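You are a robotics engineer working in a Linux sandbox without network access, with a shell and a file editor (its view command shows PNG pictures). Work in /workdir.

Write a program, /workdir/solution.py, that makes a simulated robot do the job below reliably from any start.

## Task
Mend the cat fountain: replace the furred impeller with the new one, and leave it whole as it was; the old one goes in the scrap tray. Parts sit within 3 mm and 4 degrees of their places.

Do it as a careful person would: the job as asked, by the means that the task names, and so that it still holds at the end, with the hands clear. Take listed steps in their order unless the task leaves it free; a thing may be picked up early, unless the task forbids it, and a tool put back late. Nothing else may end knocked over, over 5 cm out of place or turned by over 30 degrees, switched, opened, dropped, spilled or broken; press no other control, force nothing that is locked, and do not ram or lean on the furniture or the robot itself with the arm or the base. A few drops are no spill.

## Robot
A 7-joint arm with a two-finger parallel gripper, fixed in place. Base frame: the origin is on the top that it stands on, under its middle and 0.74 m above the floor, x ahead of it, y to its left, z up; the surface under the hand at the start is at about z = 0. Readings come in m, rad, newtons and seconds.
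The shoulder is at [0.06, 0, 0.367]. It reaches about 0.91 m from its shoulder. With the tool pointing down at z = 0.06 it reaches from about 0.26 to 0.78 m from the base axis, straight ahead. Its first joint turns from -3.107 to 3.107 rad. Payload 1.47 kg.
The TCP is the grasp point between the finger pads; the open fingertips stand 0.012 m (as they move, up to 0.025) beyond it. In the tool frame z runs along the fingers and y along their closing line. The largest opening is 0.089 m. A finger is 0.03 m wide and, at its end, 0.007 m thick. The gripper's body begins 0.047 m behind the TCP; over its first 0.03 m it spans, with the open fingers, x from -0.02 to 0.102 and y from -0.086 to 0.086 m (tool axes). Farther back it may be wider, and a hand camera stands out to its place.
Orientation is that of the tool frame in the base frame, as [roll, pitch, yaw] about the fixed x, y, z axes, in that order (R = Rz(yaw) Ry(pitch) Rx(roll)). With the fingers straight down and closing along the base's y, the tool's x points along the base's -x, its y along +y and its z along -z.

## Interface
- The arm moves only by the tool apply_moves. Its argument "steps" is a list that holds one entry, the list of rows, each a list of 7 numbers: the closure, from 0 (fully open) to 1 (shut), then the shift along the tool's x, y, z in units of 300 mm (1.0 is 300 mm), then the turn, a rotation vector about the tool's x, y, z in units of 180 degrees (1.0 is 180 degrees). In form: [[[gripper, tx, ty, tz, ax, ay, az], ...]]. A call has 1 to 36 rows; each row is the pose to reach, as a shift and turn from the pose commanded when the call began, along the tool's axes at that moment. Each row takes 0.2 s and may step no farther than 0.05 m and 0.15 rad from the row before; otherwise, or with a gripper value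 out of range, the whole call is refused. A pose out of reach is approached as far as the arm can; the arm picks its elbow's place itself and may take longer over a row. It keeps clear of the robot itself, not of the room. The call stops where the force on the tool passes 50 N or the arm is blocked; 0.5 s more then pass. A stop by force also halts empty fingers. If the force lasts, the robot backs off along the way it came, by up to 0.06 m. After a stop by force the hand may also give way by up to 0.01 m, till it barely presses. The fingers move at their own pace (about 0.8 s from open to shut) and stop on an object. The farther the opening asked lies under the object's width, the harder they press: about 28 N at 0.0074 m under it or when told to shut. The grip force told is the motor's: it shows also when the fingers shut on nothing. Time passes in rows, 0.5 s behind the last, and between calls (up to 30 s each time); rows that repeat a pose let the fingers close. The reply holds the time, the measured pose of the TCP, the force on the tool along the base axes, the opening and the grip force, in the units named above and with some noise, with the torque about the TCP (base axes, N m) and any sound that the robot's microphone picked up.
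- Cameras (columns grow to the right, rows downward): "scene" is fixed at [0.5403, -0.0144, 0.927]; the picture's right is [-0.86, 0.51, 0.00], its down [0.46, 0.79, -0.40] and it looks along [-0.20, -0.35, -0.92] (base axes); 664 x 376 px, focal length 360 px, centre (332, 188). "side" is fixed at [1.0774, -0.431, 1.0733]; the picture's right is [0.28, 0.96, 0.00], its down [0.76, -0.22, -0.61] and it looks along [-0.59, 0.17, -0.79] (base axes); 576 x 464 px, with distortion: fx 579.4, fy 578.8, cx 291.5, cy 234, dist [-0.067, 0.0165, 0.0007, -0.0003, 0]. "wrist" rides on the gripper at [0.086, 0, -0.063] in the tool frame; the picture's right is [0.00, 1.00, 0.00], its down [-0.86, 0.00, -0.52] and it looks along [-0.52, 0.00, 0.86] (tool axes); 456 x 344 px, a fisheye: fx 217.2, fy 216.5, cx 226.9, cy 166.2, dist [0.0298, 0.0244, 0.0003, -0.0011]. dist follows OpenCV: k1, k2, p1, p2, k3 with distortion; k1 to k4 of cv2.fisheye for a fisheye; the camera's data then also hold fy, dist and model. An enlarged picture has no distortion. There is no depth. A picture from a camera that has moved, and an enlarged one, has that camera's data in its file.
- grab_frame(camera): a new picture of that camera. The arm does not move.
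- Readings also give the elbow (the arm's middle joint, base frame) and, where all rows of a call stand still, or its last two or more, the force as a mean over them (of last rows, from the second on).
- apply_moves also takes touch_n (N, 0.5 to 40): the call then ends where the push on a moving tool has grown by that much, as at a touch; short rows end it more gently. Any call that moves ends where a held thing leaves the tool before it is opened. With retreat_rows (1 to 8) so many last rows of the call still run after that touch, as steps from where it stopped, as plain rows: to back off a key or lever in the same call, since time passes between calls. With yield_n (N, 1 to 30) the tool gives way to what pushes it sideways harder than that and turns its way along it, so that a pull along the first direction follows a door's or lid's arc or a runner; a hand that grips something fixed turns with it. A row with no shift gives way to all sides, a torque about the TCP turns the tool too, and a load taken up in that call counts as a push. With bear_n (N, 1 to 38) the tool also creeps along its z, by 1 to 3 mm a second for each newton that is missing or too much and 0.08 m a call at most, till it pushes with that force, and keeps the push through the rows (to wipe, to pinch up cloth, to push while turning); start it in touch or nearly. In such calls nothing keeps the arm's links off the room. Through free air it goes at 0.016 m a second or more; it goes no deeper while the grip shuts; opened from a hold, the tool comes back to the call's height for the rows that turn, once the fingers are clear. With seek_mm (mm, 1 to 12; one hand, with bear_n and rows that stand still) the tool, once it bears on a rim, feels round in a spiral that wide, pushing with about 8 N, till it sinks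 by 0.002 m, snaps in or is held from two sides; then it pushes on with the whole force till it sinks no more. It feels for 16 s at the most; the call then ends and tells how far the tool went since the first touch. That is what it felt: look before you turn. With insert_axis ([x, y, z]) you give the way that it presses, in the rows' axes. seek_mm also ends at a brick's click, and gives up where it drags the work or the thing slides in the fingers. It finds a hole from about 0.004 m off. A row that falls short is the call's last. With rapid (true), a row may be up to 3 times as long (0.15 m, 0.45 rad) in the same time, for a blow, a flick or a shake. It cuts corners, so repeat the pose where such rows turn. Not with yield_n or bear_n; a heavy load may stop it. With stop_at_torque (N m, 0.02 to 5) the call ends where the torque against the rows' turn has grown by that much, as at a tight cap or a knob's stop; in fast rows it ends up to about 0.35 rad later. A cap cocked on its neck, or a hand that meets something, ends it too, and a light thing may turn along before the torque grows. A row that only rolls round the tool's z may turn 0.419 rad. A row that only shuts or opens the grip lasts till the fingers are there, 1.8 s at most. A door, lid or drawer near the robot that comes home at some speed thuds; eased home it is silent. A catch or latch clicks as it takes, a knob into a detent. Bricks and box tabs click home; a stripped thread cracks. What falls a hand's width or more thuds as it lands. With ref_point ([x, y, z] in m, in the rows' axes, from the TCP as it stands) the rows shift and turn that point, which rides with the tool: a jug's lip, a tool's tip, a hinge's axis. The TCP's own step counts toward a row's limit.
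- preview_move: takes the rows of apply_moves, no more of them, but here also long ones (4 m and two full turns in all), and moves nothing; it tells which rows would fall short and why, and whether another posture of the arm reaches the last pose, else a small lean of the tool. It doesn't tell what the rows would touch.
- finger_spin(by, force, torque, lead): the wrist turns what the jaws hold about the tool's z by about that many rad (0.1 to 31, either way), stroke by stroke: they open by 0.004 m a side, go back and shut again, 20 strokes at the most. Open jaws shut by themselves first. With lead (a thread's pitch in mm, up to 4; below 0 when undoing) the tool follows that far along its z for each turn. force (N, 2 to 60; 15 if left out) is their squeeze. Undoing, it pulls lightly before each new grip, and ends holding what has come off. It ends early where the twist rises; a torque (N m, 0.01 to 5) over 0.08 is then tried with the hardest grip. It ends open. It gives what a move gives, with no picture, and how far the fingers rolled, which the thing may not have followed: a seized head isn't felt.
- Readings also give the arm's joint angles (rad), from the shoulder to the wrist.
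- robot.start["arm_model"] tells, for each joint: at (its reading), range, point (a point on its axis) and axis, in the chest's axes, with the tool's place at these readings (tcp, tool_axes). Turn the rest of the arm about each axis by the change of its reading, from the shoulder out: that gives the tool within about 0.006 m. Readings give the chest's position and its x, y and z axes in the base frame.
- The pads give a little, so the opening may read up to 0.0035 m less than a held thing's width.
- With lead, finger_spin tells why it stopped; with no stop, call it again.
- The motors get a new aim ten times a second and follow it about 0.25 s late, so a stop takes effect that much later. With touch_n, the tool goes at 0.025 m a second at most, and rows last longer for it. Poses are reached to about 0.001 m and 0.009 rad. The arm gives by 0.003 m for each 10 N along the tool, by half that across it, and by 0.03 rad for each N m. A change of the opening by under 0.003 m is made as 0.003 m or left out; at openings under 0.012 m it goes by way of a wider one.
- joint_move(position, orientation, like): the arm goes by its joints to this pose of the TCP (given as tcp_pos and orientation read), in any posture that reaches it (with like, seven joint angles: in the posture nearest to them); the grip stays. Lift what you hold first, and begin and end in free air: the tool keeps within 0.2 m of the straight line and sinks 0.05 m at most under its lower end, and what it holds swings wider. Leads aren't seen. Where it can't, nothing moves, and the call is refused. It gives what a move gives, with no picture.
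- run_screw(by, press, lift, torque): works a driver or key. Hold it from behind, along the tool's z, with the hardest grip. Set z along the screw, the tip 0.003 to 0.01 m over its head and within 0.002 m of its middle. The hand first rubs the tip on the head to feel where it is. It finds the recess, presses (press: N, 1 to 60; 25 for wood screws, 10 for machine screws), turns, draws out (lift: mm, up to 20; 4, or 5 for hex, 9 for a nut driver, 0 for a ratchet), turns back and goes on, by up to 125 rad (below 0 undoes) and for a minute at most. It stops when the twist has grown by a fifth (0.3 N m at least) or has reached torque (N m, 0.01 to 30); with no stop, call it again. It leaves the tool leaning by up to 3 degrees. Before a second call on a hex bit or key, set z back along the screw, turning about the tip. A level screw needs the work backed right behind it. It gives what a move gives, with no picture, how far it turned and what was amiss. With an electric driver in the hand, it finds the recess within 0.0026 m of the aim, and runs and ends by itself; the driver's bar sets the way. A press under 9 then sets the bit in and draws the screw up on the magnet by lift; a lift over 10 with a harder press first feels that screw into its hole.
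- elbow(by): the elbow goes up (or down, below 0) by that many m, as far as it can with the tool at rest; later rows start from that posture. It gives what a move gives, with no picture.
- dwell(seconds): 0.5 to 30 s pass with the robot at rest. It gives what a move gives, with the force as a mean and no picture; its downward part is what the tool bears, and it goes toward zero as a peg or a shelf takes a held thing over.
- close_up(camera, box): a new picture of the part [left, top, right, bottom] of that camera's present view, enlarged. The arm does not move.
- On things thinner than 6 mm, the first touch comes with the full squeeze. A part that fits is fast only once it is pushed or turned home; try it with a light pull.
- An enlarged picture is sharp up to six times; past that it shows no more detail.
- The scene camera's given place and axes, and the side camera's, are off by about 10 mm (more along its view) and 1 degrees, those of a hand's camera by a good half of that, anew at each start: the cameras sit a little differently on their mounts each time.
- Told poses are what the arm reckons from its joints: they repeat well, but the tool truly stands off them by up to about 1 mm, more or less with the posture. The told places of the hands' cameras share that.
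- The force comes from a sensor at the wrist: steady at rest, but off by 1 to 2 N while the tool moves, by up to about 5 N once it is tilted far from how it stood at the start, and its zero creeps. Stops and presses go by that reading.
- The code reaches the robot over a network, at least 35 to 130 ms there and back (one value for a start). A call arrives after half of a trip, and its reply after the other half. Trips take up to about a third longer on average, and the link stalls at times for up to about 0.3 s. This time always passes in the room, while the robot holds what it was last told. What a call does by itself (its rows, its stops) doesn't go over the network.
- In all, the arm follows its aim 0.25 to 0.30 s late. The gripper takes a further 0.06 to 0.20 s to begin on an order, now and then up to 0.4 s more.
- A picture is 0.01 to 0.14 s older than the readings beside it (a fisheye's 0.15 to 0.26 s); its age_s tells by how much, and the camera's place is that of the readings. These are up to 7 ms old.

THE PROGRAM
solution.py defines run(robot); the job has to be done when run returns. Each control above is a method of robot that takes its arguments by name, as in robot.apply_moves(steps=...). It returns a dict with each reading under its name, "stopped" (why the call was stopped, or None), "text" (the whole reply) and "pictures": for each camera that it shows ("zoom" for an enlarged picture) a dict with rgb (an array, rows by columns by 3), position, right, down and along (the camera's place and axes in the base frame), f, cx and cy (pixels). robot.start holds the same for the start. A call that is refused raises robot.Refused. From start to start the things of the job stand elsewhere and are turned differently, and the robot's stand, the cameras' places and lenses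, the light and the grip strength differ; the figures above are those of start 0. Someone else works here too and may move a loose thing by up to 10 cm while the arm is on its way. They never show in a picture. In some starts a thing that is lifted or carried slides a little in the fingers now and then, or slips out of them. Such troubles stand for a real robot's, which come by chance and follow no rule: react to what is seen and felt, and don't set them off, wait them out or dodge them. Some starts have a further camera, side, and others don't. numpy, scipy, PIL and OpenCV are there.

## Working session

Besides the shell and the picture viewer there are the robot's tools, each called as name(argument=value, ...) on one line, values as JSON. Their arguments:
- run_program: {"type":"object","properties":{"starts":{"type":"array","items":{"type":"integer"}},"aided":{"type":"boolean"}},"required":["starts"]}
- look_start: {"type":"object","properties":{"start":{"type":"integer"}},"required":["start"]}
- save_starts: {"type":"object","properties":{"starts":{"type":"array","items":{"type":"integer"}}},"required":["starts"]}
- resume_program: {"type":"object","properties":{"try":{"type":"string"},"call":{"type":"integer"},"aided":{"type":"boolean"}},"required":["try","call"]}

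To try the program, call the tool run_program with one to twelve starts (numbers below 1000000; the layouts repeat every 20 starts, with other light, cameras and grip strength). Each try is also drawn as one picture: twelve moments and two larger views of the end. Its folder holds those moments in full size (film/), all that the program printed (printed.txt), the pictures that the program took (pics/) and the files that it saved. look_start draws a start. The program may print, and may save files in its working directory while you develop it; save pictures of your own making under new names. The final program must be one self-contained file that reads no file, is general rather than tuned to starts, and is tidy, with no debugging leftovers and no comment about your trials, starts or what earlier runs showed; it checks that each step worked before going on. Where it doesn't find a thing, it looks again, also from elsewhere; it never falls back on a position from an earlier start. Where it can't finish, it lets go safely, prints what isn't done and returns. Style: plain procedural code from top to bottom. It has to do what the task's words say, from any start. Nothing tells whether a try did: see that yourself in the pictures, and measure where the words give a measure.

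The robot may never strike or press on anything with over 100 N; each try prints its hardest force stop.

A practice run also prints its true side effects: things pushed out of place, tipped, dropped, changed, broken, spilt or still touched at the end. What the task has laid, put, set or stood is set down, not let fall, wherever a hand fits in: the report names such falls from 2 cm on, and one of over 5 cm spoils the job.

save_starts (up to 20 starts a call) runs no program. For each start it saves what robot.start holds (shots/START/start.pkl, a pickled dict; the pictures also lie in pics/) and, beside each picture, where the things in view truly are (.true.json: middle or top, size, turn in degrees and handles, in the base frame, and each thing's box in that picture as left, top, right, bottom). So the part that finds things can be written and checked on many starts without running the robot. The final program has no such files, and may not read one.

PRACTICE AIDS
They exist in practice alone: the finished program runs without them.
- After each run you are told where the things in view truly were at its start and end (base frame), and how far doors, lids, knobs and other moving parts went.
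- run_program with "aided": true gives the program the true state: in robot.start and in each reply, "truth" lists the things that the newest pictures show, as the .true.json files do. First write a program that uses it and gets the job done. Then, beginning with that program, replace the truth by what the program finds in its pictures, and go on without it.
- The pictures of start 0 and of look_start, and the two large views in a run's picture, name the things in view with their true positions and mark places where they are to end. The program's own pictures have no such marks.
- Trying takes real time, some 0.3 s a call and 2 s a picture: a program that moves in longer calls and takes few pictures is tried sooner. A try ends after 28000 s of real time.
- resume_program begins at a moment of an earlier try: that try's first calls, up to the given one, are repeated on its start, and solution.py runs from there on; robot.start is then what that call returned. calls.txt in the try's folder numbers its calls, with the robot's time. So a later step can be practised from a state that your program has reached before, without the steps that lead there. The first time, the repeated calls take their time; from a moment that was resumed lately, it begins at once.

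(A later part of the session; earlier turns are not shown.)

View /workdir/v1.png

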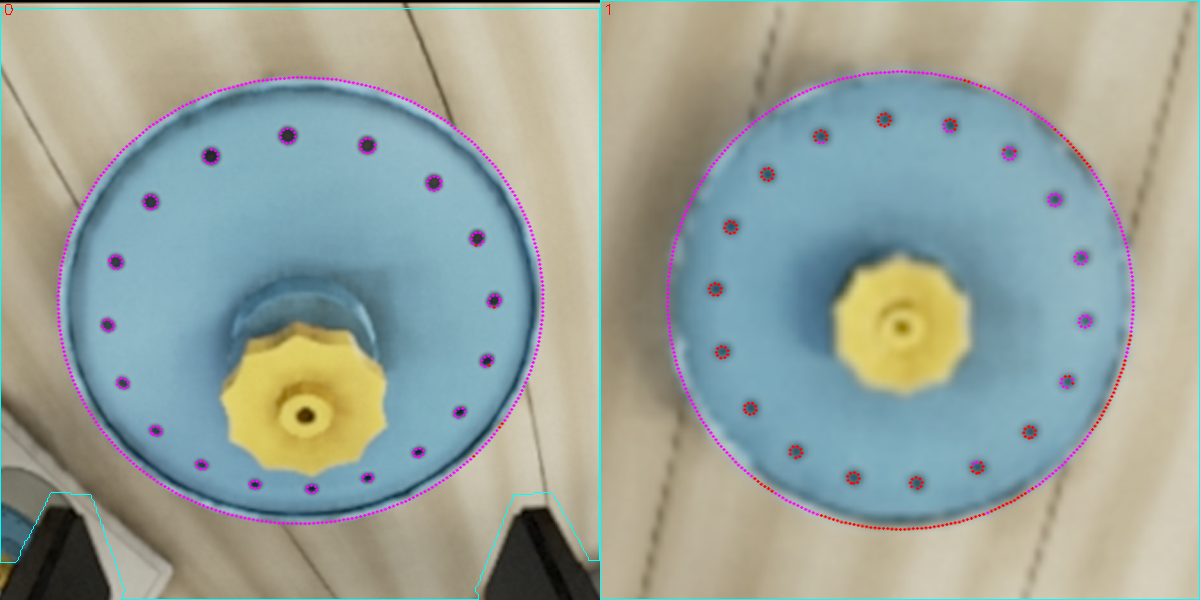

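```bash
cd /workdir; ls; ls fin src runs; wc -l fin/* src/*; cat fin/a_head.py fin/b_move.py
```

```text
G.json
ba.py
data.py
e.py
fin
info.txt
lib0.py
mont.py
mounts.pkl
mounts2.pkl
ortho.py
pics
rep.sh
runs
shots
solution.py
src
start0
truth.py
v1.png
v2.png
vis.py
fin:
a_head.py
b_move.py
c_shapes.py
d_see.py
e_look.py
run_survey.py
z_debug.py

runs:
001_start0
003_start0
004_start4
005_start4
006_start4
007_start0
007_start10
007_start7
008_start10
009_start10
010_start21
010_start26
010_start27
010_start34
011_start40
011_start49
012_start41
012_start42
012_start43
012_start44
012_start45
012_start46
012_start47
012_start48
012_start50
013_start51
013_start52
013_start53
013_start54
013_start55
013_start56
013_start57
013_start58
013_start59

src:
a_head.py
b_move.py
c_aided.py
d_job_aided.py
z_debug.py
   90 fin/a_head.py
  107 fin/b_move.py
   64 fin/c_shapes.py
  227 fin/d_see.py
   76 fin/e_look.py
    7 fin/run_survey.py
   29 fin/z_debug.py
   70 src/a_head.py
  211 src/b_move.py
  101 src/c_aided.py
  167 src/d_job_aided.py
   28 src/z_debug.py
 1177 total
"""Mend the cat fountain: take it apart, swap the impeller, put it together again."""
import cv2
import numpy as np
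from scipy import ndimage
from scipy.spatial.transform import Rotation

# The things, in metres. seat: height of the foot in the whole fountain; width: where the fingers take it;
# tip: height of the fingertips over the foot; fold: its turning symmetry (0: round);
# tint: weights of log red, green and blue that make it stand out; spot: size of its patch of that tint.
PARTS = {
    'spout': dict(seat=0.092, height=0.031, radius=0.0235, width=0.0463, tip=0.010, fold=10,
                  tint=(0, 1, -1.2), spot=0.013),
    'dish': dict(seat=0.066, height=0.026, radius=0.090, width=0.0495, tip=0.0130, fold=18,
                 tint=(-1, 0.2, 1), spot=0.045),
    'filter': dict(seat=0.053, height=0.022, radius=0.066, width=0.039, tip=0.0115, fold=6,
                   tint=(-1.2, 1.2, -0.2), spot=0.012),
    'carrier': dict(seat=0.050, height=0.030, radius=0.081, width=0.027, tip=0.010, fold=24,
                    tint=(-0.8, -0.4, 0.2), spot=0.04),
    'cover': dict(seat=0.019, height=0.089, radius=0.026, width=0.016, tip=0.040, fold=0,
                  tint=(-0.3, -0.3, 0), spot=0.016),
    'old impeller': dict(seat=0.014, height=0.027, radius=0.011, width=0.022, tip=0.0155, fold=2,
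                         tint=(0.6, -0.3, -1), spot=0.007),
    'new impeller': dict(seat=0.014, height=0.027, radius=0.011, width=0.022, tip=0.0155, fold=6,
                         tint=(-1, 0.6, 0), spot=0.007),
    'pump': dict(seat=0.0, height=0.027, radius=0.026, fold=0, tint=(-0.3, -0.3, 0), spot=0.016),
    'tray': dict(height=0.022, radius=0.068, fold=2, tint=(0.8, -1, 0), spot=0.028),
}
BASIN_RADIUS, BASIN_HEIGHT, RISER_TOP = 0.088, 0.072, 0.108
TRAY_INSIDE, TRAY_FLOOR = np.array([0.100, 0.070]), 0.004

OPENING = 0.0887
SHOULDER = np.array([0.06, 0.0, 0.367])
LOOKOUT_HEIGHT = 0.41
UP = np.array([0.0, 0.0, 1.0])
CELL = 0.01
GRID_LOW = np.array([-0.8, -1.0, 0.0])
GRID_SHAPE = (180, 200, 30)

arm = {}      # the robot, its commanded pose and grip, and its last reply
world = {}    # what is known of the bench and of the wrist camera's mount
where = {}    # name -> (foot position, rotation), for the things that are not in the hand


class Stuck(Exception):
    """A step cannot be finished."""


# ---------------------------------------------------------------- geometry

def rot(vector):
    return Rotation.from_rotvec(vector).as_matrix()


def rot_z(angle):
    return rot(np.multiply.outer(angle, UP))


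def wrap(angle, period=2 * np.pi):
    return (angle + period / 2) % period - period / 2


def heading(R):
    return np.arctan2(R[..., 1, 0], R[..., 0, 0])


def bearing(p):
    """Direction of a place as seen from the arm's first joint."""
    return np.arctan2(p[..., 1] - SHOULDER[1], p[..., 0] - SHOULDER[0])


def radial(p):
    """Distance of a place from the arm's first joint, on the level."""
    return np.linalg.norm((p - SHOULDER)[..., :2], axis=-1)


def facing(R):
    """The way that the camera's side of a tool faces, from the fingers' closing line."""
    return np.arctan2(R[..., 0, 1], -R[..., 1, 1])


def tool_down(yaw, lean=0.0):
    """Fingers down, camera towards yaw; lean swings the fingertips to the camera's side."""
    return rot_z(yaw) @ rot([0.0, -lean, 0.0]) @ np.diag([1.0, -1.0, -1.0])


def fingertip(width):
    """How far the fingertips stand beyond the TCP at this opening."""
    return np.sqrt(0.055 ** 2 - (width / 2 - 0.0089) ** 2) - 0.030


# ---------------------------------------------------------------- moving

def measured():
    reply = arm['reply']
    return np.array(reply['tcp_pos']), Rotation.from_euler('xyz', reply['orientation']).as_matrix()


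def force():
    reply = arm['reply']
    return np.array(reply.get('mean force', reply['ft_force']))


def follow(poses, **options):
    """Run through tool poses, one a row. False if the arm stopped or fell short."""
    for first in range(0, len(poses), 36):
        chunk = poses[first:first + 36]
        p0, R0 = arm['p'], arm['R']
        closure = np.clip(1 - arm['width'] / OPENING, 0, 1)
        rows = [[closure, *(R0.T @ (p - p0) / 0.3), *(Rotation.from_matrix(R0.T @ R).as_rotvec() / np.pi)]
                for p, R in chunk]
        reply = arm['reply'] = arm['robot'].apply_moves(steps=[np.array(rows).tolist()], **options)
        arm['heard'] += ' '.join(line for line in reply['text'].split('\n') if line.startswith('heard'))
        arm['p'], arm['R'] = chunk[-1]
        log(reply)  #DEBUG
        if reply['stopped'] or 'out of reach' in reply['text']:
            arm['p'], arm['R'] = measured()
            return False
    return True


def catch_up():
    """In free air the arm stands where it was sent, so its readings correct the record of that."""
    p, R = measured()
    arm['p'] = arm['p'] + 0.5 * (p - arm['p'])
    arm['R'] = arm['R'] @ rot(0.5 * Rotation.from_matrix(arm['R'].T @ R).as_rotvec())


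def move(p, R=None, step=0.03, rest=1, **options):
    """A straight move, then some rows at rest."""
    p0, R0 = arm['p'], arm['R']
    turn = Rotation.from_matrix(R0.T @ (R0 if R is None else R)).as_rotvec()
    count = int(max(np.linalg.norm(p - p0) / step, np.linalg.norm(turn) / 0.12)) + 1
    shares = [*np.linspace(0, 1, count + 1)[1:], *[1.0] * rest]
    return follow([(p0 + (p - p0) * s, R0 @ rot(turn * s)) for s in shares], **options)


def settle(p, R, within=0.0006):
    """Move to a pose close by, and correct until the readings agree with it."""
    for _ in range(3):
        catch_up()
        move(p, R, step=0.01, rest=2)
        if np.linalg.norm(p - measured()[0]) < within:
            break


def shift_up(by, **options):
    return move(arm['p'] + by * UP, **options)


def set_fingers(width):
    arm['width'] = width
    follow([(arm['p'], arm['R'])])


def swing(start, end, count):
    """Poses from one tool pose to another that keep off the arm's foot and the wrist's stops."""
    (p0, R0), (p1, R1) = start, end
    b0 = bearing(p0)
    sweep = bearing(p1) - b0
    spin = sweep + wrap(facing(R1) - bearing(p1)) - wrap(facing(R0) - b0)
    tilt = Rotation.from_matrix(R0.T @ rot_z(-spin) @ R1).as_rotvec()
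    least = min(radial(p0), radial(p1), 0.3)
    poses = []
    for s in np.linspace(0, 1, count + 1)[1:]:
        p = p0 + (p1 - p0) * s
        p = p + (p - SHOULDER) * [1, 1, 0] * max(0.0, least / radial(p) - 1)
        poses.append((p, rot_z(spin * s) @ R0 @ rot(tilt * s)))
    return poses


def glide(start, end):
    """swing() in as many rows as a smooth move takes."""
    fine = [start] + swing(start, end, 20)
    length = max(max(np.linalg.norm(b[0] - a[0]) / 0.035, Rotation.from_matrix(a[1].T @ b[1]).magnitude() / 0.13)
                 for a, b in zip(fine, fine[1:]))
    return swing(start, end, int(20 * length) + 1)


def lookout(way, out=0.3, aside=0.0, lean=0.3):
    """A tool pose high over the bench, so far out along a bearing and so far aside of it."""
    p = SHOULDER * [1, 1, 0] + rot_z(way) @ [out, aside, LOOKOUT_HEIGHT]
    return p, tool_down(bearing(p), lean)


def unwind(way):
    """Go by the joints to the lookout on a bearing, in the arm's plain posture."""
    if arm['p'][2] < LOOKOUT_HEIGHT - 0.05:
        shift_up(LOOKOUT_HEIGHT - 0.05 - arm['p'][2])
    p, R = lookout(way)
    reply = arm['reply'] = arm['robot'].joint_move(
        position=p.tolist(), orientation=Rotation.from_matrix(R).as_euler('xyz').tolist(),
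        like=[float(way), -0.3, 0, 1.4, 0, 1.4, 0])
    log(reply)  #DEBUG
    arm['p'], arm['R'] = measured() if reply['stopped'] else (p, R)
    move(arm['p'])
```

```bash
cd /workdir; cat fin/c_shapes.py fin/d_see.py
```

```text
# ---------------------------------------------------------------- shapes

def arc(radius, z, start=0.0, end=2 * np.pi, count=49):
    angles = np.linspace(start, end, count)
    return np.stack([radius * np.cos(angles), radius * np.sin(angles), np.full(count, z)], axis=1)


def drum(*rims):
    """The convex body between some (radius, height) rims."""
    return np.vstack([arc(radius, z)[:-1] for radius, z in rims])


def block(xs, ys, zs):
    return np.array([(x, y, z) for x in xs for y in ys for z in zs])


def repeat(shade, piece, fold, turn=0.0):
    return [(shade, piece @ rot_z(turn + k * 2 * np.pi / fold).T) for k in range(fold)]


def impeller_shape(stem_shade, vane_tops):
    vanes = [(2, block((0, 0.0108), (-0.0008, 0.0008), (0.016, top)) @ rot_z(k * np.pi / 3).T)
             for k, top in enumerate(vane_tops)]
    return [(stem_shade, drum((0.0072, 0), (0.0072, 0.0137))), (2, drum((0.011, 0.0137), (0.011, 0.0161))),
            (2, drum((0.0031, 0.016), (0.0031, 0.027))), *vanes]


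PETAL = np.vstack([block([0.0211], (-0.0053, 0.0053), (0.0205, 0.0296)), block([0.024], [0], (0.0205, 0.0296))])
FILTER_PAD = np.vstack([arc(0.0625, 0.009, 0.015, np.pi / 3 - 0.015, 9), [0.0016, 0.0009, 0.009]])

# Each thing as convex pieces from the foot up: (shade, corners). A higher shade has more of its tint.
SHAPES = {
    'spout': [(1, drum((0.0138, 0), (0.0138, 0.0205))), (1, drum((0.0218, 0.0205), (0.0218, 0.0296))),
              *repeat(1, PETAL, 10, np.pi / 10), (1, drum((0.0065, 0.029), (0.0065, 0.031)))],
    'dish': [(1, drum((0.09, 0.006), (0.09, 0.014))), *repeat(0, arc(0.0024, 0.01, count=13) + [0.072, 0, 0], 18),
             (1, drum((0.0245, 0.01), (0.0245, 0.026)))],
    'filter': [(1, drum((0.0664, 0.009))), *repeat(0, FILTER_PAD, 6), (1, drum((0.0195, 0.009), (0.0195, 0.022)))],
    'carrier': [(1, drum((0.0778, 0.0126))), *repeat(2, block((0.0303, 0.0701), (-0.00125, 0.00125), [0.0035]), 24),
                (1, drum((0.0135, 0.0035), (0.0135, 0.03)))],
    'cover': [(1, drum((0.026, 0), (0.026, 0.0265), (0.0245, 0.028))),
              (1, drum((0.008, 0.028), (0.008, 0.0875), (0.007, 0.089)))],
    'old impeller': impeller_shape(2, (0.027, 0.027, 0.019) * 2),
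    'new impeller': impeller_shape(1, (0.027,) * 6),
    'pump': [(1, drum((0.0262, 0.0055), (0.0262, 0.0195))), (1, drum((0.0215, 0.0195), (0.0215, 0.027)))],
    'tray': [(1, np.vstack([block((-0.054, 0.054), (-0.033, 0.033), (0, 0.022)),
                            block((-0.048, 0.048), (-0.039, 0.039), (0, 0.022))]))],
}
PLAIN = {'dish': SHAPES['dish'][:1], 'carrier': SHAPES['carrier'][:1],
         'filter': [SHAPES['filter'][0], (0, drum((0.0625, 0.009))), SHAPES['filter'][-1]]}


def hand_shape(width):
    """The fingers, their links and the palm as convex pieces in tool axes, drawn a little too large."""
    half, end = width / 2, fingertip(width)
    pieces = [block((-0.016, 0.016), (half - 0.0008, half + 0.008), (end + 0.0005, end - 0.05)),
              block((-0.016, 0.016), (half, half + 0.014), (end - 0.019, end - 0.05)),
              np.vstack([block((-0.018, 0.018), (half + 0.002, half + 0.024), (end - 0.04, end - 0.05)),
                         block((-0.018, 0.018), (0.004, 0.03), [-0.085])]),
              np.vstack([block((-0.014, 0.014), (half + 0.02, half + 0.044), (end - 0.06, end - 0.07)),
                         block((-0.014, 0.014), (0.03, 0.05), [-0.10])])]
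    palm = block((-0.04, 0.04), (-0.055, 0.055), (-0.064, -0.09))
    return [piece * [1, side, 1] for piece in pieces for side in (-1, 1)] + [palm]


# ---------------------------------------------------------------- seeing

def camera_pose(view, mount=None):
    """Place and axes (right, down, along) of a view's camera, with the wrist camera's mount put right."""
    axes = np.array([view['right'], view['down'], view['along']]).T
    if not view['on hand']:
        return view['position'], axes
    mount = world['mount'] if mount is None else mount
    return view['position'] + axes @ mount[:3], axes @ rot(mount[3:])


def project(view, points, mount=None):
    position, axes = camera_pose(view, mount)
    c = (points - position) @ axes
    out = np.hypot(c[..., 0], c[..., 1]) + 1e-9
    k = np.append(view.get('dist', []), np.zeros(5))
    if view.get('model') == 'fisheye':
        angle = np.minimum(np.arctan2(out, c[..., 2]), 1.6)
        radius = angle * np.polyval([k[3], k[2], k[1], k[0], 1], angle ** 2)
    else:
        slope = np.minimum(out / np.maximum(c[..., 2], 1e-6), 1.8)
        radius = slope * np.polyval([k[4], k[1], k[0], 1], slope ** 2)
    return c[..., :2] * (radius / out)[..., None] * [view['f'], view.get('fy', view['f'])] + [view['cx'], view['cy']]


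def sample(image, pixels, order=1):
    return ndimage.map_coordinates(image, [pixels[..., 1], pixels[..., 0]], order=order, mode='nearest')


def paint(canvas, corners, value):
    cv2.fillConvexPoly(canvas, cv2.convexHull(np.round(corners * 16).astype(np.int32)), value, shift=4)


def make_view(picture, tool=None, width=OPENING):
    """A picture with its colours as logarithms and a mask of what the hand leaves open."""
    view = dict(picture, log=np.log(picture['rgb'].astype(np.float32) + 20), tints={})
    view['on hand'] = tool is not None
    view['open'] = np.zeros(picture['rgb'].shape[:2], np.uint8)
    view['open'][2:-2, 2:-2] = 1
    if view.get('model') == 'fisheye':
        rows, columns = np.indices(view['open'].shape)
        view['open'][np.hypot(columns - view['cx'], rows - view['cy']) > 1.1 * view['f']] = 0
    if tool is not None:
        for piece in hand_shape(width):
            shares = np.linspace(0, 1, 4)[:, None, None, None]
            edges = (piece[:, None] * shares + piece * (1 - shares)).reshape(-1, 3)
            paint(view['open'], project(view, tool[0] + edges @ tool[1].T), 0)
    return view


def tinted(view, name, blur):
    """The picture in the tint of a thing, blurred by so many pixels, without the hand."""
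    blur = 2 ** (round(2 * np.log2(max(blur, 0.7))) / 2)
    if (name, blur) not in view['tints']:
        shown = view['open'].astype(np.float32) + 1e-5
        image, weight = (cv2.GaussianBlur(layer, (0, 0), blur)
                         for layer in (view['log'] @ np.float32(PARTS[name]['tint']) * shown, shown))
        view['tints'][name, blur] = image / weight
    return view['tints'][name, blur]


def outline(view, name, pose, count=300, plain=False):
    """Points on the edges that a thing shows in a view, and picture directions towards less of its tint.

    plain leaves out the holes, spokes and slots of the big parts. Also gives the share that the hand leaves open.
    """
    pieces = SHAPES[name]
    if plain and name in PLAIN:
        pieces = PLAIN[name]
    cuts = np.cumsum([len(corners) for _, corners in pieces])[:-1]
    local = np.vstack([corners for _, corners in pieces])
    pixels = project(view, pose[0] + local @ pose[1].T)
    low, zoom = pixels.min(axis=0), 480 / max(np.ptp(pixels, axis=0).max(), 1)
    drawn = (pixels - low) * zoom + 10
    layers = list(zip(pieces, np.split(drawn, cuts)))
    from_above = (camera_pose(view)[0] - pose[0]) @ pose[1][:, 2] > PARTS[name]['height'] / 2
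    canvas, sides = np.zeros((500, 500), np.uint8), []
    for (shade, corners), flat in layers if from_above else layers[::-1]:
        paint(canvas, flat, shade)
        hull = cv2.convexHull(flat.astype(np.float32), returnPoints=False).ravel()
        both = np.hstack([corners, flat])[hull]
        sides.append(np.stack([both, np.roll(both, -1, axis=0)], axis=1))
    sides = np.concatenate(sides)
    along = sides[:, 1] - sides[:, 0]
    lengths = np.linalg.norm(along[:, 3:], axis=1) + 1e-9
    marks = (np.arange(2 * count) + 0.5) * lengths.sum() / (2 * count)
    side = np.searchsorted(np.cumsum(lengths), marks)
    spots = sides[side, 1] - along[side] * ((np.cumsum(lengths)[side] - marks) / lengths[side])[:, None]
    normals = along[side, :2:-1] * [1, -1] / lengths[side, None]
    inner, outer = (sample(canvas, spots[:, 3:] + away * normals, 0).astype(int) for away in (-1.8, 1.8))
    shown = (inner != outer) & (sample(view['open'], (spots[:, 3:] - 10) / zoom + low, 0) > 0)
    return spots[shown, :3], (normals * np.sign(inner - outer)[:, None])[shown], shown.sum() / max((inner != outer).sum(), 1)


def pixel_size(view, place):
    """Metres to a pixel, at a place."""
    return np.linalg.norm(place - view['position']) / view['f']


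def find_edges(view, name, pixels, normals, reach):
    """For each outline point, how far out the nearest fitting edge lies (pixels), and how clear it is (0 to 1)."""
    step = max(reach / 8, 0.5)
    image = tinted(view, name, step)
    offsets = np.arange(-11, 12) * step
    profile = sample(image, pixels[:, None] + offsets[:, None] * normals[:, None])
    drop = profile[:, :-2] - profile[:, 2:]
    peak = (drop[:, 1:-1] >= drop[:, :-2]) & (drop[:, 1:-1] > drop[:, 2:])
    worth = np.sqrt(np.maximum(drop[:, 1:-1], 0)) * peak * np.exp(-0.5 * (offsets[2:-2] / reach) ** 2)
    best = worth.argmax(axis=1) + 1
    before, top, after = (drop[np.arange(len(best)), best + k] for k in (-1, 0, 1))
    offset = offsets[best + 1] + step * np.clip(0.5 * (after - before) / np.maximum(2 * top - before - after, 1e-6), -1, 1)
    found, across = pixels + offset[:, None] * normals, normals[:, ::-1] * [step, -step]
    askew = sample(image, found + across) - sample(image, found - across)
    clear = np.clip(top / 0.06 - 0.25, 0, 1) * (worth.max(axis=1) > 0) * (np.abs(askew) < 0.7 * top)
    return offset, clear * sample(view['open'], found, 0)


def nudged(pose, change, axes, name):
    """A pose shifted, and turned about the thing's middle, along the given axes."""
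    middle = pose[0] + pose[1][:, 2] * PARTS[name]['height'] / 2
    turn = rot(axes @ change[3:6])
    return middle + axes @ change[:3] + turn @ (pose[0] - middle), turn @ pose[1]


def fit(name, views, guess, spread, axes=np.eye(3), reach=0.006, plain=False, mount_spread=0.0):
    """Lay a thing's outline on the edges in some views. Gives its pose and the share of the outline that fits.

    spread: how far the guess may be off, in shift and turn along the axes. reach: how far to look for edges at first.
    """
    spread = np.maximum(np.concatenate([spread, [1.0], np.repeat([0.006, 0.01], 3) * mount_spread]), 1e-6)
    free = np.flatnonzero(spread > 1e-6)
    change, support = np.zeros(13), 0.0

    def place(view, local, x):
        p, R = nudged(guess, x, axes, name)
        return project(view, p + local @ R.T, world['mount'] + x[7:])

    for narrow in (1, 1, 0.6, 0.6, 0.35, 0.2, 0.1, 0, 0):
        normal, pull, fitting = np.diag(spread[free] ** -2.0), -change[free] / spread[free] ** 2, []
        for view in views:
            local, normals, shown = outline(view, name, nudged(guess, change, axes, name), plain=plain)
            if len(local) < 12:
                continue
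            pixels = place(view, local, change)
            span = max(narrow * reach / pixel_size(view, guess[0]), 2.0)
            offset, clear = find_edges(view, name, pixels + change[6] * normals, normals, span)
            slopes = np.stack([np.sum((place(view, local, change + 1e-5 * np.eye(13)[k]) - pixels) * normals, axis=1) / 1e-5
                               + (k == 6) for k in free], axis=1)
            weight = clear / (1 + (offset / (0.4 * span)) ** 2) * 400 * shown / len(local) / span ** 2
            normal += slopes.T @ (slopes * weight[:, None])
            pull += slopes.T @ (weight * offset)
            fitting.append((np.mean(clear * (np.abs(offset) < 1.2)), shown))
        if not fitting:
            break
        change[free] += np.linalg.solve(normal, pull)
        share, shown = np.transpose(fitting)
        support = share @ shown / max(shown.sum(), 0.4)
    world['mount'] = world['mount'] + change[7:]
    world['bias'] = change[6]  #DEBUG
    return nudged(guess, change, axes, name), support


def refit(name, views, guess, spread, axes=np.eye(3)):
    """fit(), tried again from other turns about the thing's axis if the first result is poor."""
    period = 2 * np.pi / max(PARTS[name]['fold'], 1)
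    spread = np.array(spread) * [1, 1, 1, 1, 1, PARTS[name]['fold'] > 0]
    best = fit(name, views, guess, spread, axes)
    count = min(int(period * PARTS[name]['radius'] / 0.008) + 2, 6) if PARTS[name]['fold'] else 1
    for turn, reach in [(0, 0.003), (0, 0.012), *((wrap(period * k / count, period), 0.006) for k in range(1, count))]:
        if best[1] > 0.8:
            break
        best = max(best, fit(name, views, (guess[0], guess[1] @ rot_z(turn)), spread, axes, reach),
                   key=lambda result: result[1])
    return best


def standing_out(name, views, places, count):
    """The places, some way apart, that show a spot of a thing's tint and size in all views."""
    size, votes = PARTS[name]['spot'], []
    for view in views:
        pixels = project(view, places)
        blur = size / pixel_size(view, places.mean(axis=0))
        contrast = sample(tinted(view, name, blur) - tinted(view, name, 2.5 * blur), pixels)
        votes.append(np.ma.array(contrast, mask=sample(view['open'], pixels, 0) == 0))
    votes = np.ma.array(votes)
    vote = ((votes.mean(axis=0) - votes.std(axis=0)) * np.minimum(votes.count(axis=0) / min(len(views), 3), 1)).filled(0)
    found = []
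    while len(found) < count and vote.max() > 0.01:
        found.append(places[vote.argmax()])
        vote[np.linalg.norm(places - found[-1], axis=1) < PARTS[name]['radius'] + 0.015] = 0
    return found


def attitudes(name, most_tilt):
    """Rotations of a thing whose axes are spread evenly, up to a tilt."""
    step = 0.25 if PARTS[name]['radius'] > 0.05 else 0.4
    turns = np.arange(12) * np.pi / 12 if name == 'tray' else [0.0]
    return [rot([tilt * np.cos(way), tilt * np.sin(way), 0]) @ rot_z(turn)
            for tilt in np.arange(0, most_tilt + 0.01, step) for turn in turns
            for way in np.linspace(0, 2 * np.pi, int(2 * np.pi * abs(np.sin(tilt)) / step) + 1, endpoint=False)]


def recognise(name, views, middle, most_tilt):
    """The best pose of a thing near a place, and the share of its outline that fits."""
    step = PARTS[name]['radius'] / 16 + 0.002
    steps = np.arange(-3, 4) * step
    shifts = block(steps, steps, steps if most_tilt else [0.0])
    seeds = []
    for R in attitudes(name, most_tilt):
        foot, score = middle - R[:, 2] * PARTS[name]['height'] / 2, np.zeros(len(shifts))
        for view in views:
            local, normals, shown = outline(view, name, (foot, R), 40, plain=True)
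            blur = 0.7 * step / pixel_size(view, middle)
            pixels = project(view, foot + local @ R.T + shifts[:, None])
            inner, outer = (sample(tinted(view, name, blur), pixels + away * normals, 0) for away in (-blur, blur))
            score += shown * np.tanh((inner - outer) / 0.25).sum(axis=1) / max(len(local), 1)
        seeds.append((score.max(), (foot + shifts[score.argmax()], R)))
    spread = [0.02, 0.02, 0.02, 0.3, 0.3, 0.3] if most_tilt else [0.02, 0.02, 0.002, 0.005, 0.005, 0.3]
    best = (None, -1.0)
    for _, seed in sorted(seeds, key=lambda scored: -scored[0])[:8]:
        rough, _ = fit(name, views, seed, np.array(spread) * [1, 1, 1, 1, 1, name == 'tray'], seed[1], 2 * step, plain=True)
        best = max(best, refit(name, views, rough, spread, rough[1]), key=lambda result: result[1])
        if best[1] > 0.85:
            break
    return best
```

```bash
cd /workdir; cat fin/e_look.py fin/run_survey.py fin/z_debug.py vis.py data.py truth.py mont.py
```

```text
# ---------------------------------------------------------------- looking

def look(around=None):
    """A view from the wrist camera, enlarged if the given points take up little of its picture."""
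    tool, box = measured(), None
    if around is not None:
        first = arm['robot'].start
        turn = tool[1] @ Rotation.from_euler('xyz', first['orientation']).as_matrix().T
        camera = dict(first['pictures']['wrist'], **{'on hand': True})
        camera.update({axis: turn @ camera[axis] for axis in ('right', 'down', 'along')},
                      position=tool[0] + turn @ (camera['position'] - np.array(first['tcp_pos'])))
        pixels, size = project(camera, around), np.array(camera['rgb'].shape[1::-1])
        half = max(np.ptp(pixels, axis=0).max() / 2, 38)
        if half < 115:
            middle = np.clip((pixels.min(axis=0) + pixels.max(axis=0)) / 2, half, size - half)
            box = [*(middle - half).tolist(), *(middle + half).tolist()]
    if box:
        reply = arm['robot'].close_up(camera='wrist', box=box)
    else:
        reply = arm['robot'].grab_frame(camera='wrist')
    store(reply, 'zoom' if box else 'wrist')  #DEBUG
    return make_view(reply['pictures']['zoom' if box else 'wrist'], tool, arm['reply']['grip_width'])


def patch(middle, half, step, heights):
    """A grid of places around one."""
    steps = np.arange(-half, half + step / 2, step)
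    return np.stack(np.meshgrid(middle[0] + steps, middle[1] + steps, heights), axis=-1).reshape(-1, 3)


def find_fountain():
    """Look over the part of the bench that the scene camera shows. Gives the dish's pose."""
    scene = arm['robot'].start['pictures']['scene']
    way = bearing(np.array(scene['position']) - np.array(scene['along']) * scene['position'][2] / scene['along'][2])
    for aside in (0.0, 0.4, -0.4):
        unwind(way + aside)
        move(*lookout(way + aside, 0.38), rest=2)
        views = [look()]
        for middle in standing_out('dish', views, patch(arm['p'], 0.6, 0.01, [0.079]), 4):
            pose, support = recognise('dish', views, middle, 0)
            if support > 0.4:
                return pose
    raise Stuck('the fountain was not found')


def calibrate(dish):
    """Find how the wrist camera sits on its mount, by turning the hand over the dish. Gives the dish's pose."""
    foot, views = dish[0], []
    way = bearing(foot)
    p = foot - rot_z(way) @ [max(radial(foot) - 0.66, 0), 0, 0] + 0.115 * UP
    follow(glide((arm['p'], arm['R']), (p + 0.12 * UP, tool_down(way + 2.1))))
    for roll in (2.1, 0.7, -0.7, -2.1):
        move(p, tool_down(way + roll), rest=2)
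        views.append(look())
    shift_up(0.12)
    middle = np.mean([recognise('dish', [view], foot + 0.013 * UP, 0)[0][0] for view in views], axis=0)
    dish = middle * [1, 1, 0] + PARTS['dish']['seat'] * UP, dish[1]
    for reach in (0.016, 0.008, 0.004):
        dish, support = fit('dish', views, dish, [0.01, 0.01, 0.0002, 0.004, 0.004, 0.1], reach=reach, mount_spread=1)
    note('CALIB', (world['mount'] * 1000).round(1), 'sup %.2f' % support)  #DEBUG
    if support < 0.5:
        raise Stuck('the dish is not seen well enough')
    return dish


def overview(foot):
    """Views of the bench from high up around the fountain."""
    way, out, views = bearing(foot), min(radial(foot), 0.55), []
    for place in ((out, -0.15, 0.4), (out + 0.02, 0.0, 0.45), (out, 0.15, 0.4), (0.3, 0.15, 0.2), (0.26, 0.0, 0.1),
                  (0.3, -0.15, 0.2)):
        path = glide((arm['p'], arm['R']), lookout(way, *place))
        follow(path + path[-1:] * 2)
        views.append(look())
    return views


def run(robot):
    arm.update(robot=robot, reply=robot.start, width=OPENING, heard='')
    arm['p'], arm['R'] = measured()
    world['mount'] = np.zeros(6)
    dish = calibrate(find_fountain())
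    overview(dish[0])
    print((world['mount'] * 1000).round(1), (dish[0] - TRUTH['dish']['centre'] + 0.013 * UP).round(4))


def dbg(*a):
    with open('log.txt','a') as f: print(*a,file=f)


def note(*a):
    dbg('[%.1f #%d]' % (arm['reply']['t'], DBG['shots'] - 1), *a)


def log(r):
    extra = [l for l in r['text'].split('\n') if l.split(':')[0] not in ('t','tcp_pos','orientation','ft_force','wrist_torque','grip_width','finger_force','joint angles','elbow','chest position','chest axes','mean force') and not l.startswith(('joints allow','stopped in'))]
    dbg('   .', r['t'], r['tcp_pos'], 'F', r.get('mean force', r['ft_force']), 'w', r['grip_width'], r['finger_force'], 'q', np.round(r['joint angles'], 1).tolist(), (r['stopped'] or '')[:60], *extra)


TRUE_NAMES = {'flower spout': 'spout', 'drinking dish': 'dish', 'carbon filter': 'filter', 'filter carrier': 'carrier', 'pump cover': 'cover', 'furred impeller': 'old impeller', 'new impeller': 'new impeller', 'fountain basin': 'basin'}
TRUTH = {}
DBG = dict(shots=0, seen=[])


def store(r, key):
    import pickle
    DBG['seen'] = []
    for t in (arm['robot'].start.get('truth', []) if not TRUTH else []) + r.get('truth', []):
        TRUTH[TRUE_NAMES.get(t['name'], t['name'])] = t; DBG['seen'].append(TRUE_NAMES.get(t['name'], t['name']))
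    pic = dict(r['pictures'][key]); pic['rgb'] = cv2.imencode('.png', pic['rgb'])[1]
    with open('shots.pkl', 'ab') as f:
        pickle.dump(dict(tag=key, pic=pic, truth=dict(TRUTH), seen=DBG['seen'], tool=measured(), w=arm['reply']['grip_width'], t=arm['reply']['t'], held=arm.get('held'), where=dict(where), mount=world['mount'].copy()), f)
    DBG['shots'] += 1
import os
_ns=globals()
for _f in os.environ.get('VIS','a_head c_shapes d_see').split():
    exec(compile(open(f'/workdir/fin/{_f}.py').read(),f'/workdir/fin/{_f}.py','exec'),_ns)
from data import *
from mont import mont
world['mount']=np.zeros(6)
def V(s): return make_view(s['pic'], s['tool'] if s['pic']['position'][2]<.85 else None, s['w'])
def tpose(s,name):
    t=s['truth'][{'pump':'basin','tray':'scrap tray'}.get(name,name)]; h=.072 if name=='pump' else PARTS[name]['height']
    return np.array(t['centre'])-UP*h/2, rot_z(np.radians(t['yaw']))
def overlay(view,name,pose,scale=None,crop=True,mask=True,size=456):
    X,N,_=outline(view,name,pose); px=project(view,pose[0]+X@pose[1].T)
    im=view['rgb'][...,::-1].copy()
    if crop and len(px):
        c=(px.min(0)+px.max(0))/2; h=np.ptp(px,axis=0).max()*.6+4
    else: c=np.array(im.shape[1::-1])/2; h=im.shape[1]/2
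    k=size/(2*h); M=np.array([[k,0,size/2-k*c[0]],[0,k,size/2-k*c[1]]])
    o=cv2.warpAffine(im,M,(size,size),flags=cv2.INTER_CUBIC)
    o=(255*(o/255.)**.7).astype(np.uint8)
    if mask:
        m=cv2.warpAffine(view['open']*255,M,(size,size))>127
        cv2.drawContours(o,cv2.findContours(m.astype(np.uint8),cv2.RETR_LIST,cv2.CHAIN_APPROX_NONE)[0],-1,(255,255,0),1)
    if len(px):
        off,cl=find_edges(view,name,px,N,2.0)
        for q,g in zip(px@M[:,:2].T+M[:,2],(np.abs(off)<1.2)&(cl>.5)):
            cv2.circle(o,tuple(int(round(v*16)) for v in q),14,(255,0,255) if g else (0,0,255),-1,cv2.LINE_AA,4)
    return o
import pickle,cv2,numpy as np
def load(f):
    if not f.endswith('.pkl'): f=f'/workdir/runs/{f}/shots.pkl'
    out=[]
    with open(f,'rb') as h:
        while True:
            try: s=pickle.load(h)
            except EOFError: break
            if 'pic' in s: s['pic']['rgb']=cv2.imdecode(s['pic']['rgb'],1)
            out.append(s)
    return out
def bgr(s): return (s['pic'] if 'pic' in s else s)['rgb'][...,::-1].copy()
import json,os,pickle,numpy as np
def truth(i):
    T={}
    for c in ('scene','side','wrist'):
        f=f'/workdir/shots/{i}/pics/000_{c}.true.json'
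        if os.path.exists(f):
            for t in json.load(open(f))['things']: T[t['name']]=t
    return T
def start(i): return pickle.load(open(f'/workdir/shots/{i}/start.pkl','rb'))
import sys,cv2,numpy as np
def mont(files,out,cols=3,h=456,labels=None):
    ims=[]
    for k,f in enumerate(files):
        a=cv2.imread(f) if isinstance(f,str) else f
        a=cv2.resize(a,(int(a.shape[1]*h/a.shape[0]),h),interpolation=cv2.INTER_CUBIC if h>a.shape[0] else cv2.INTER_AREA)
        lab=labels[k] if labels else (f.split('/')[-1][:-4] if isinstance(f,str) else str(k))
        cv2.putText(a,lab,(3,14),0,.5,(0,0,255),1); ims.append(a)
    rows=[np.hstack(ims[k:k+cols]) for k in range(0,len(ims),cols)]
    W=max(r.shape[1] for r in rows)
    cv2.imwrite(out,np.vstack([np.pad(r,((0,0),(0,W-r.shape[1]),(0,0))) for r in rows]))
if __name__=='__main__':
    mont(sys.argv[4:],sys.argv[1],int(sys.argv[2]),int(sys.argv[3]))
```

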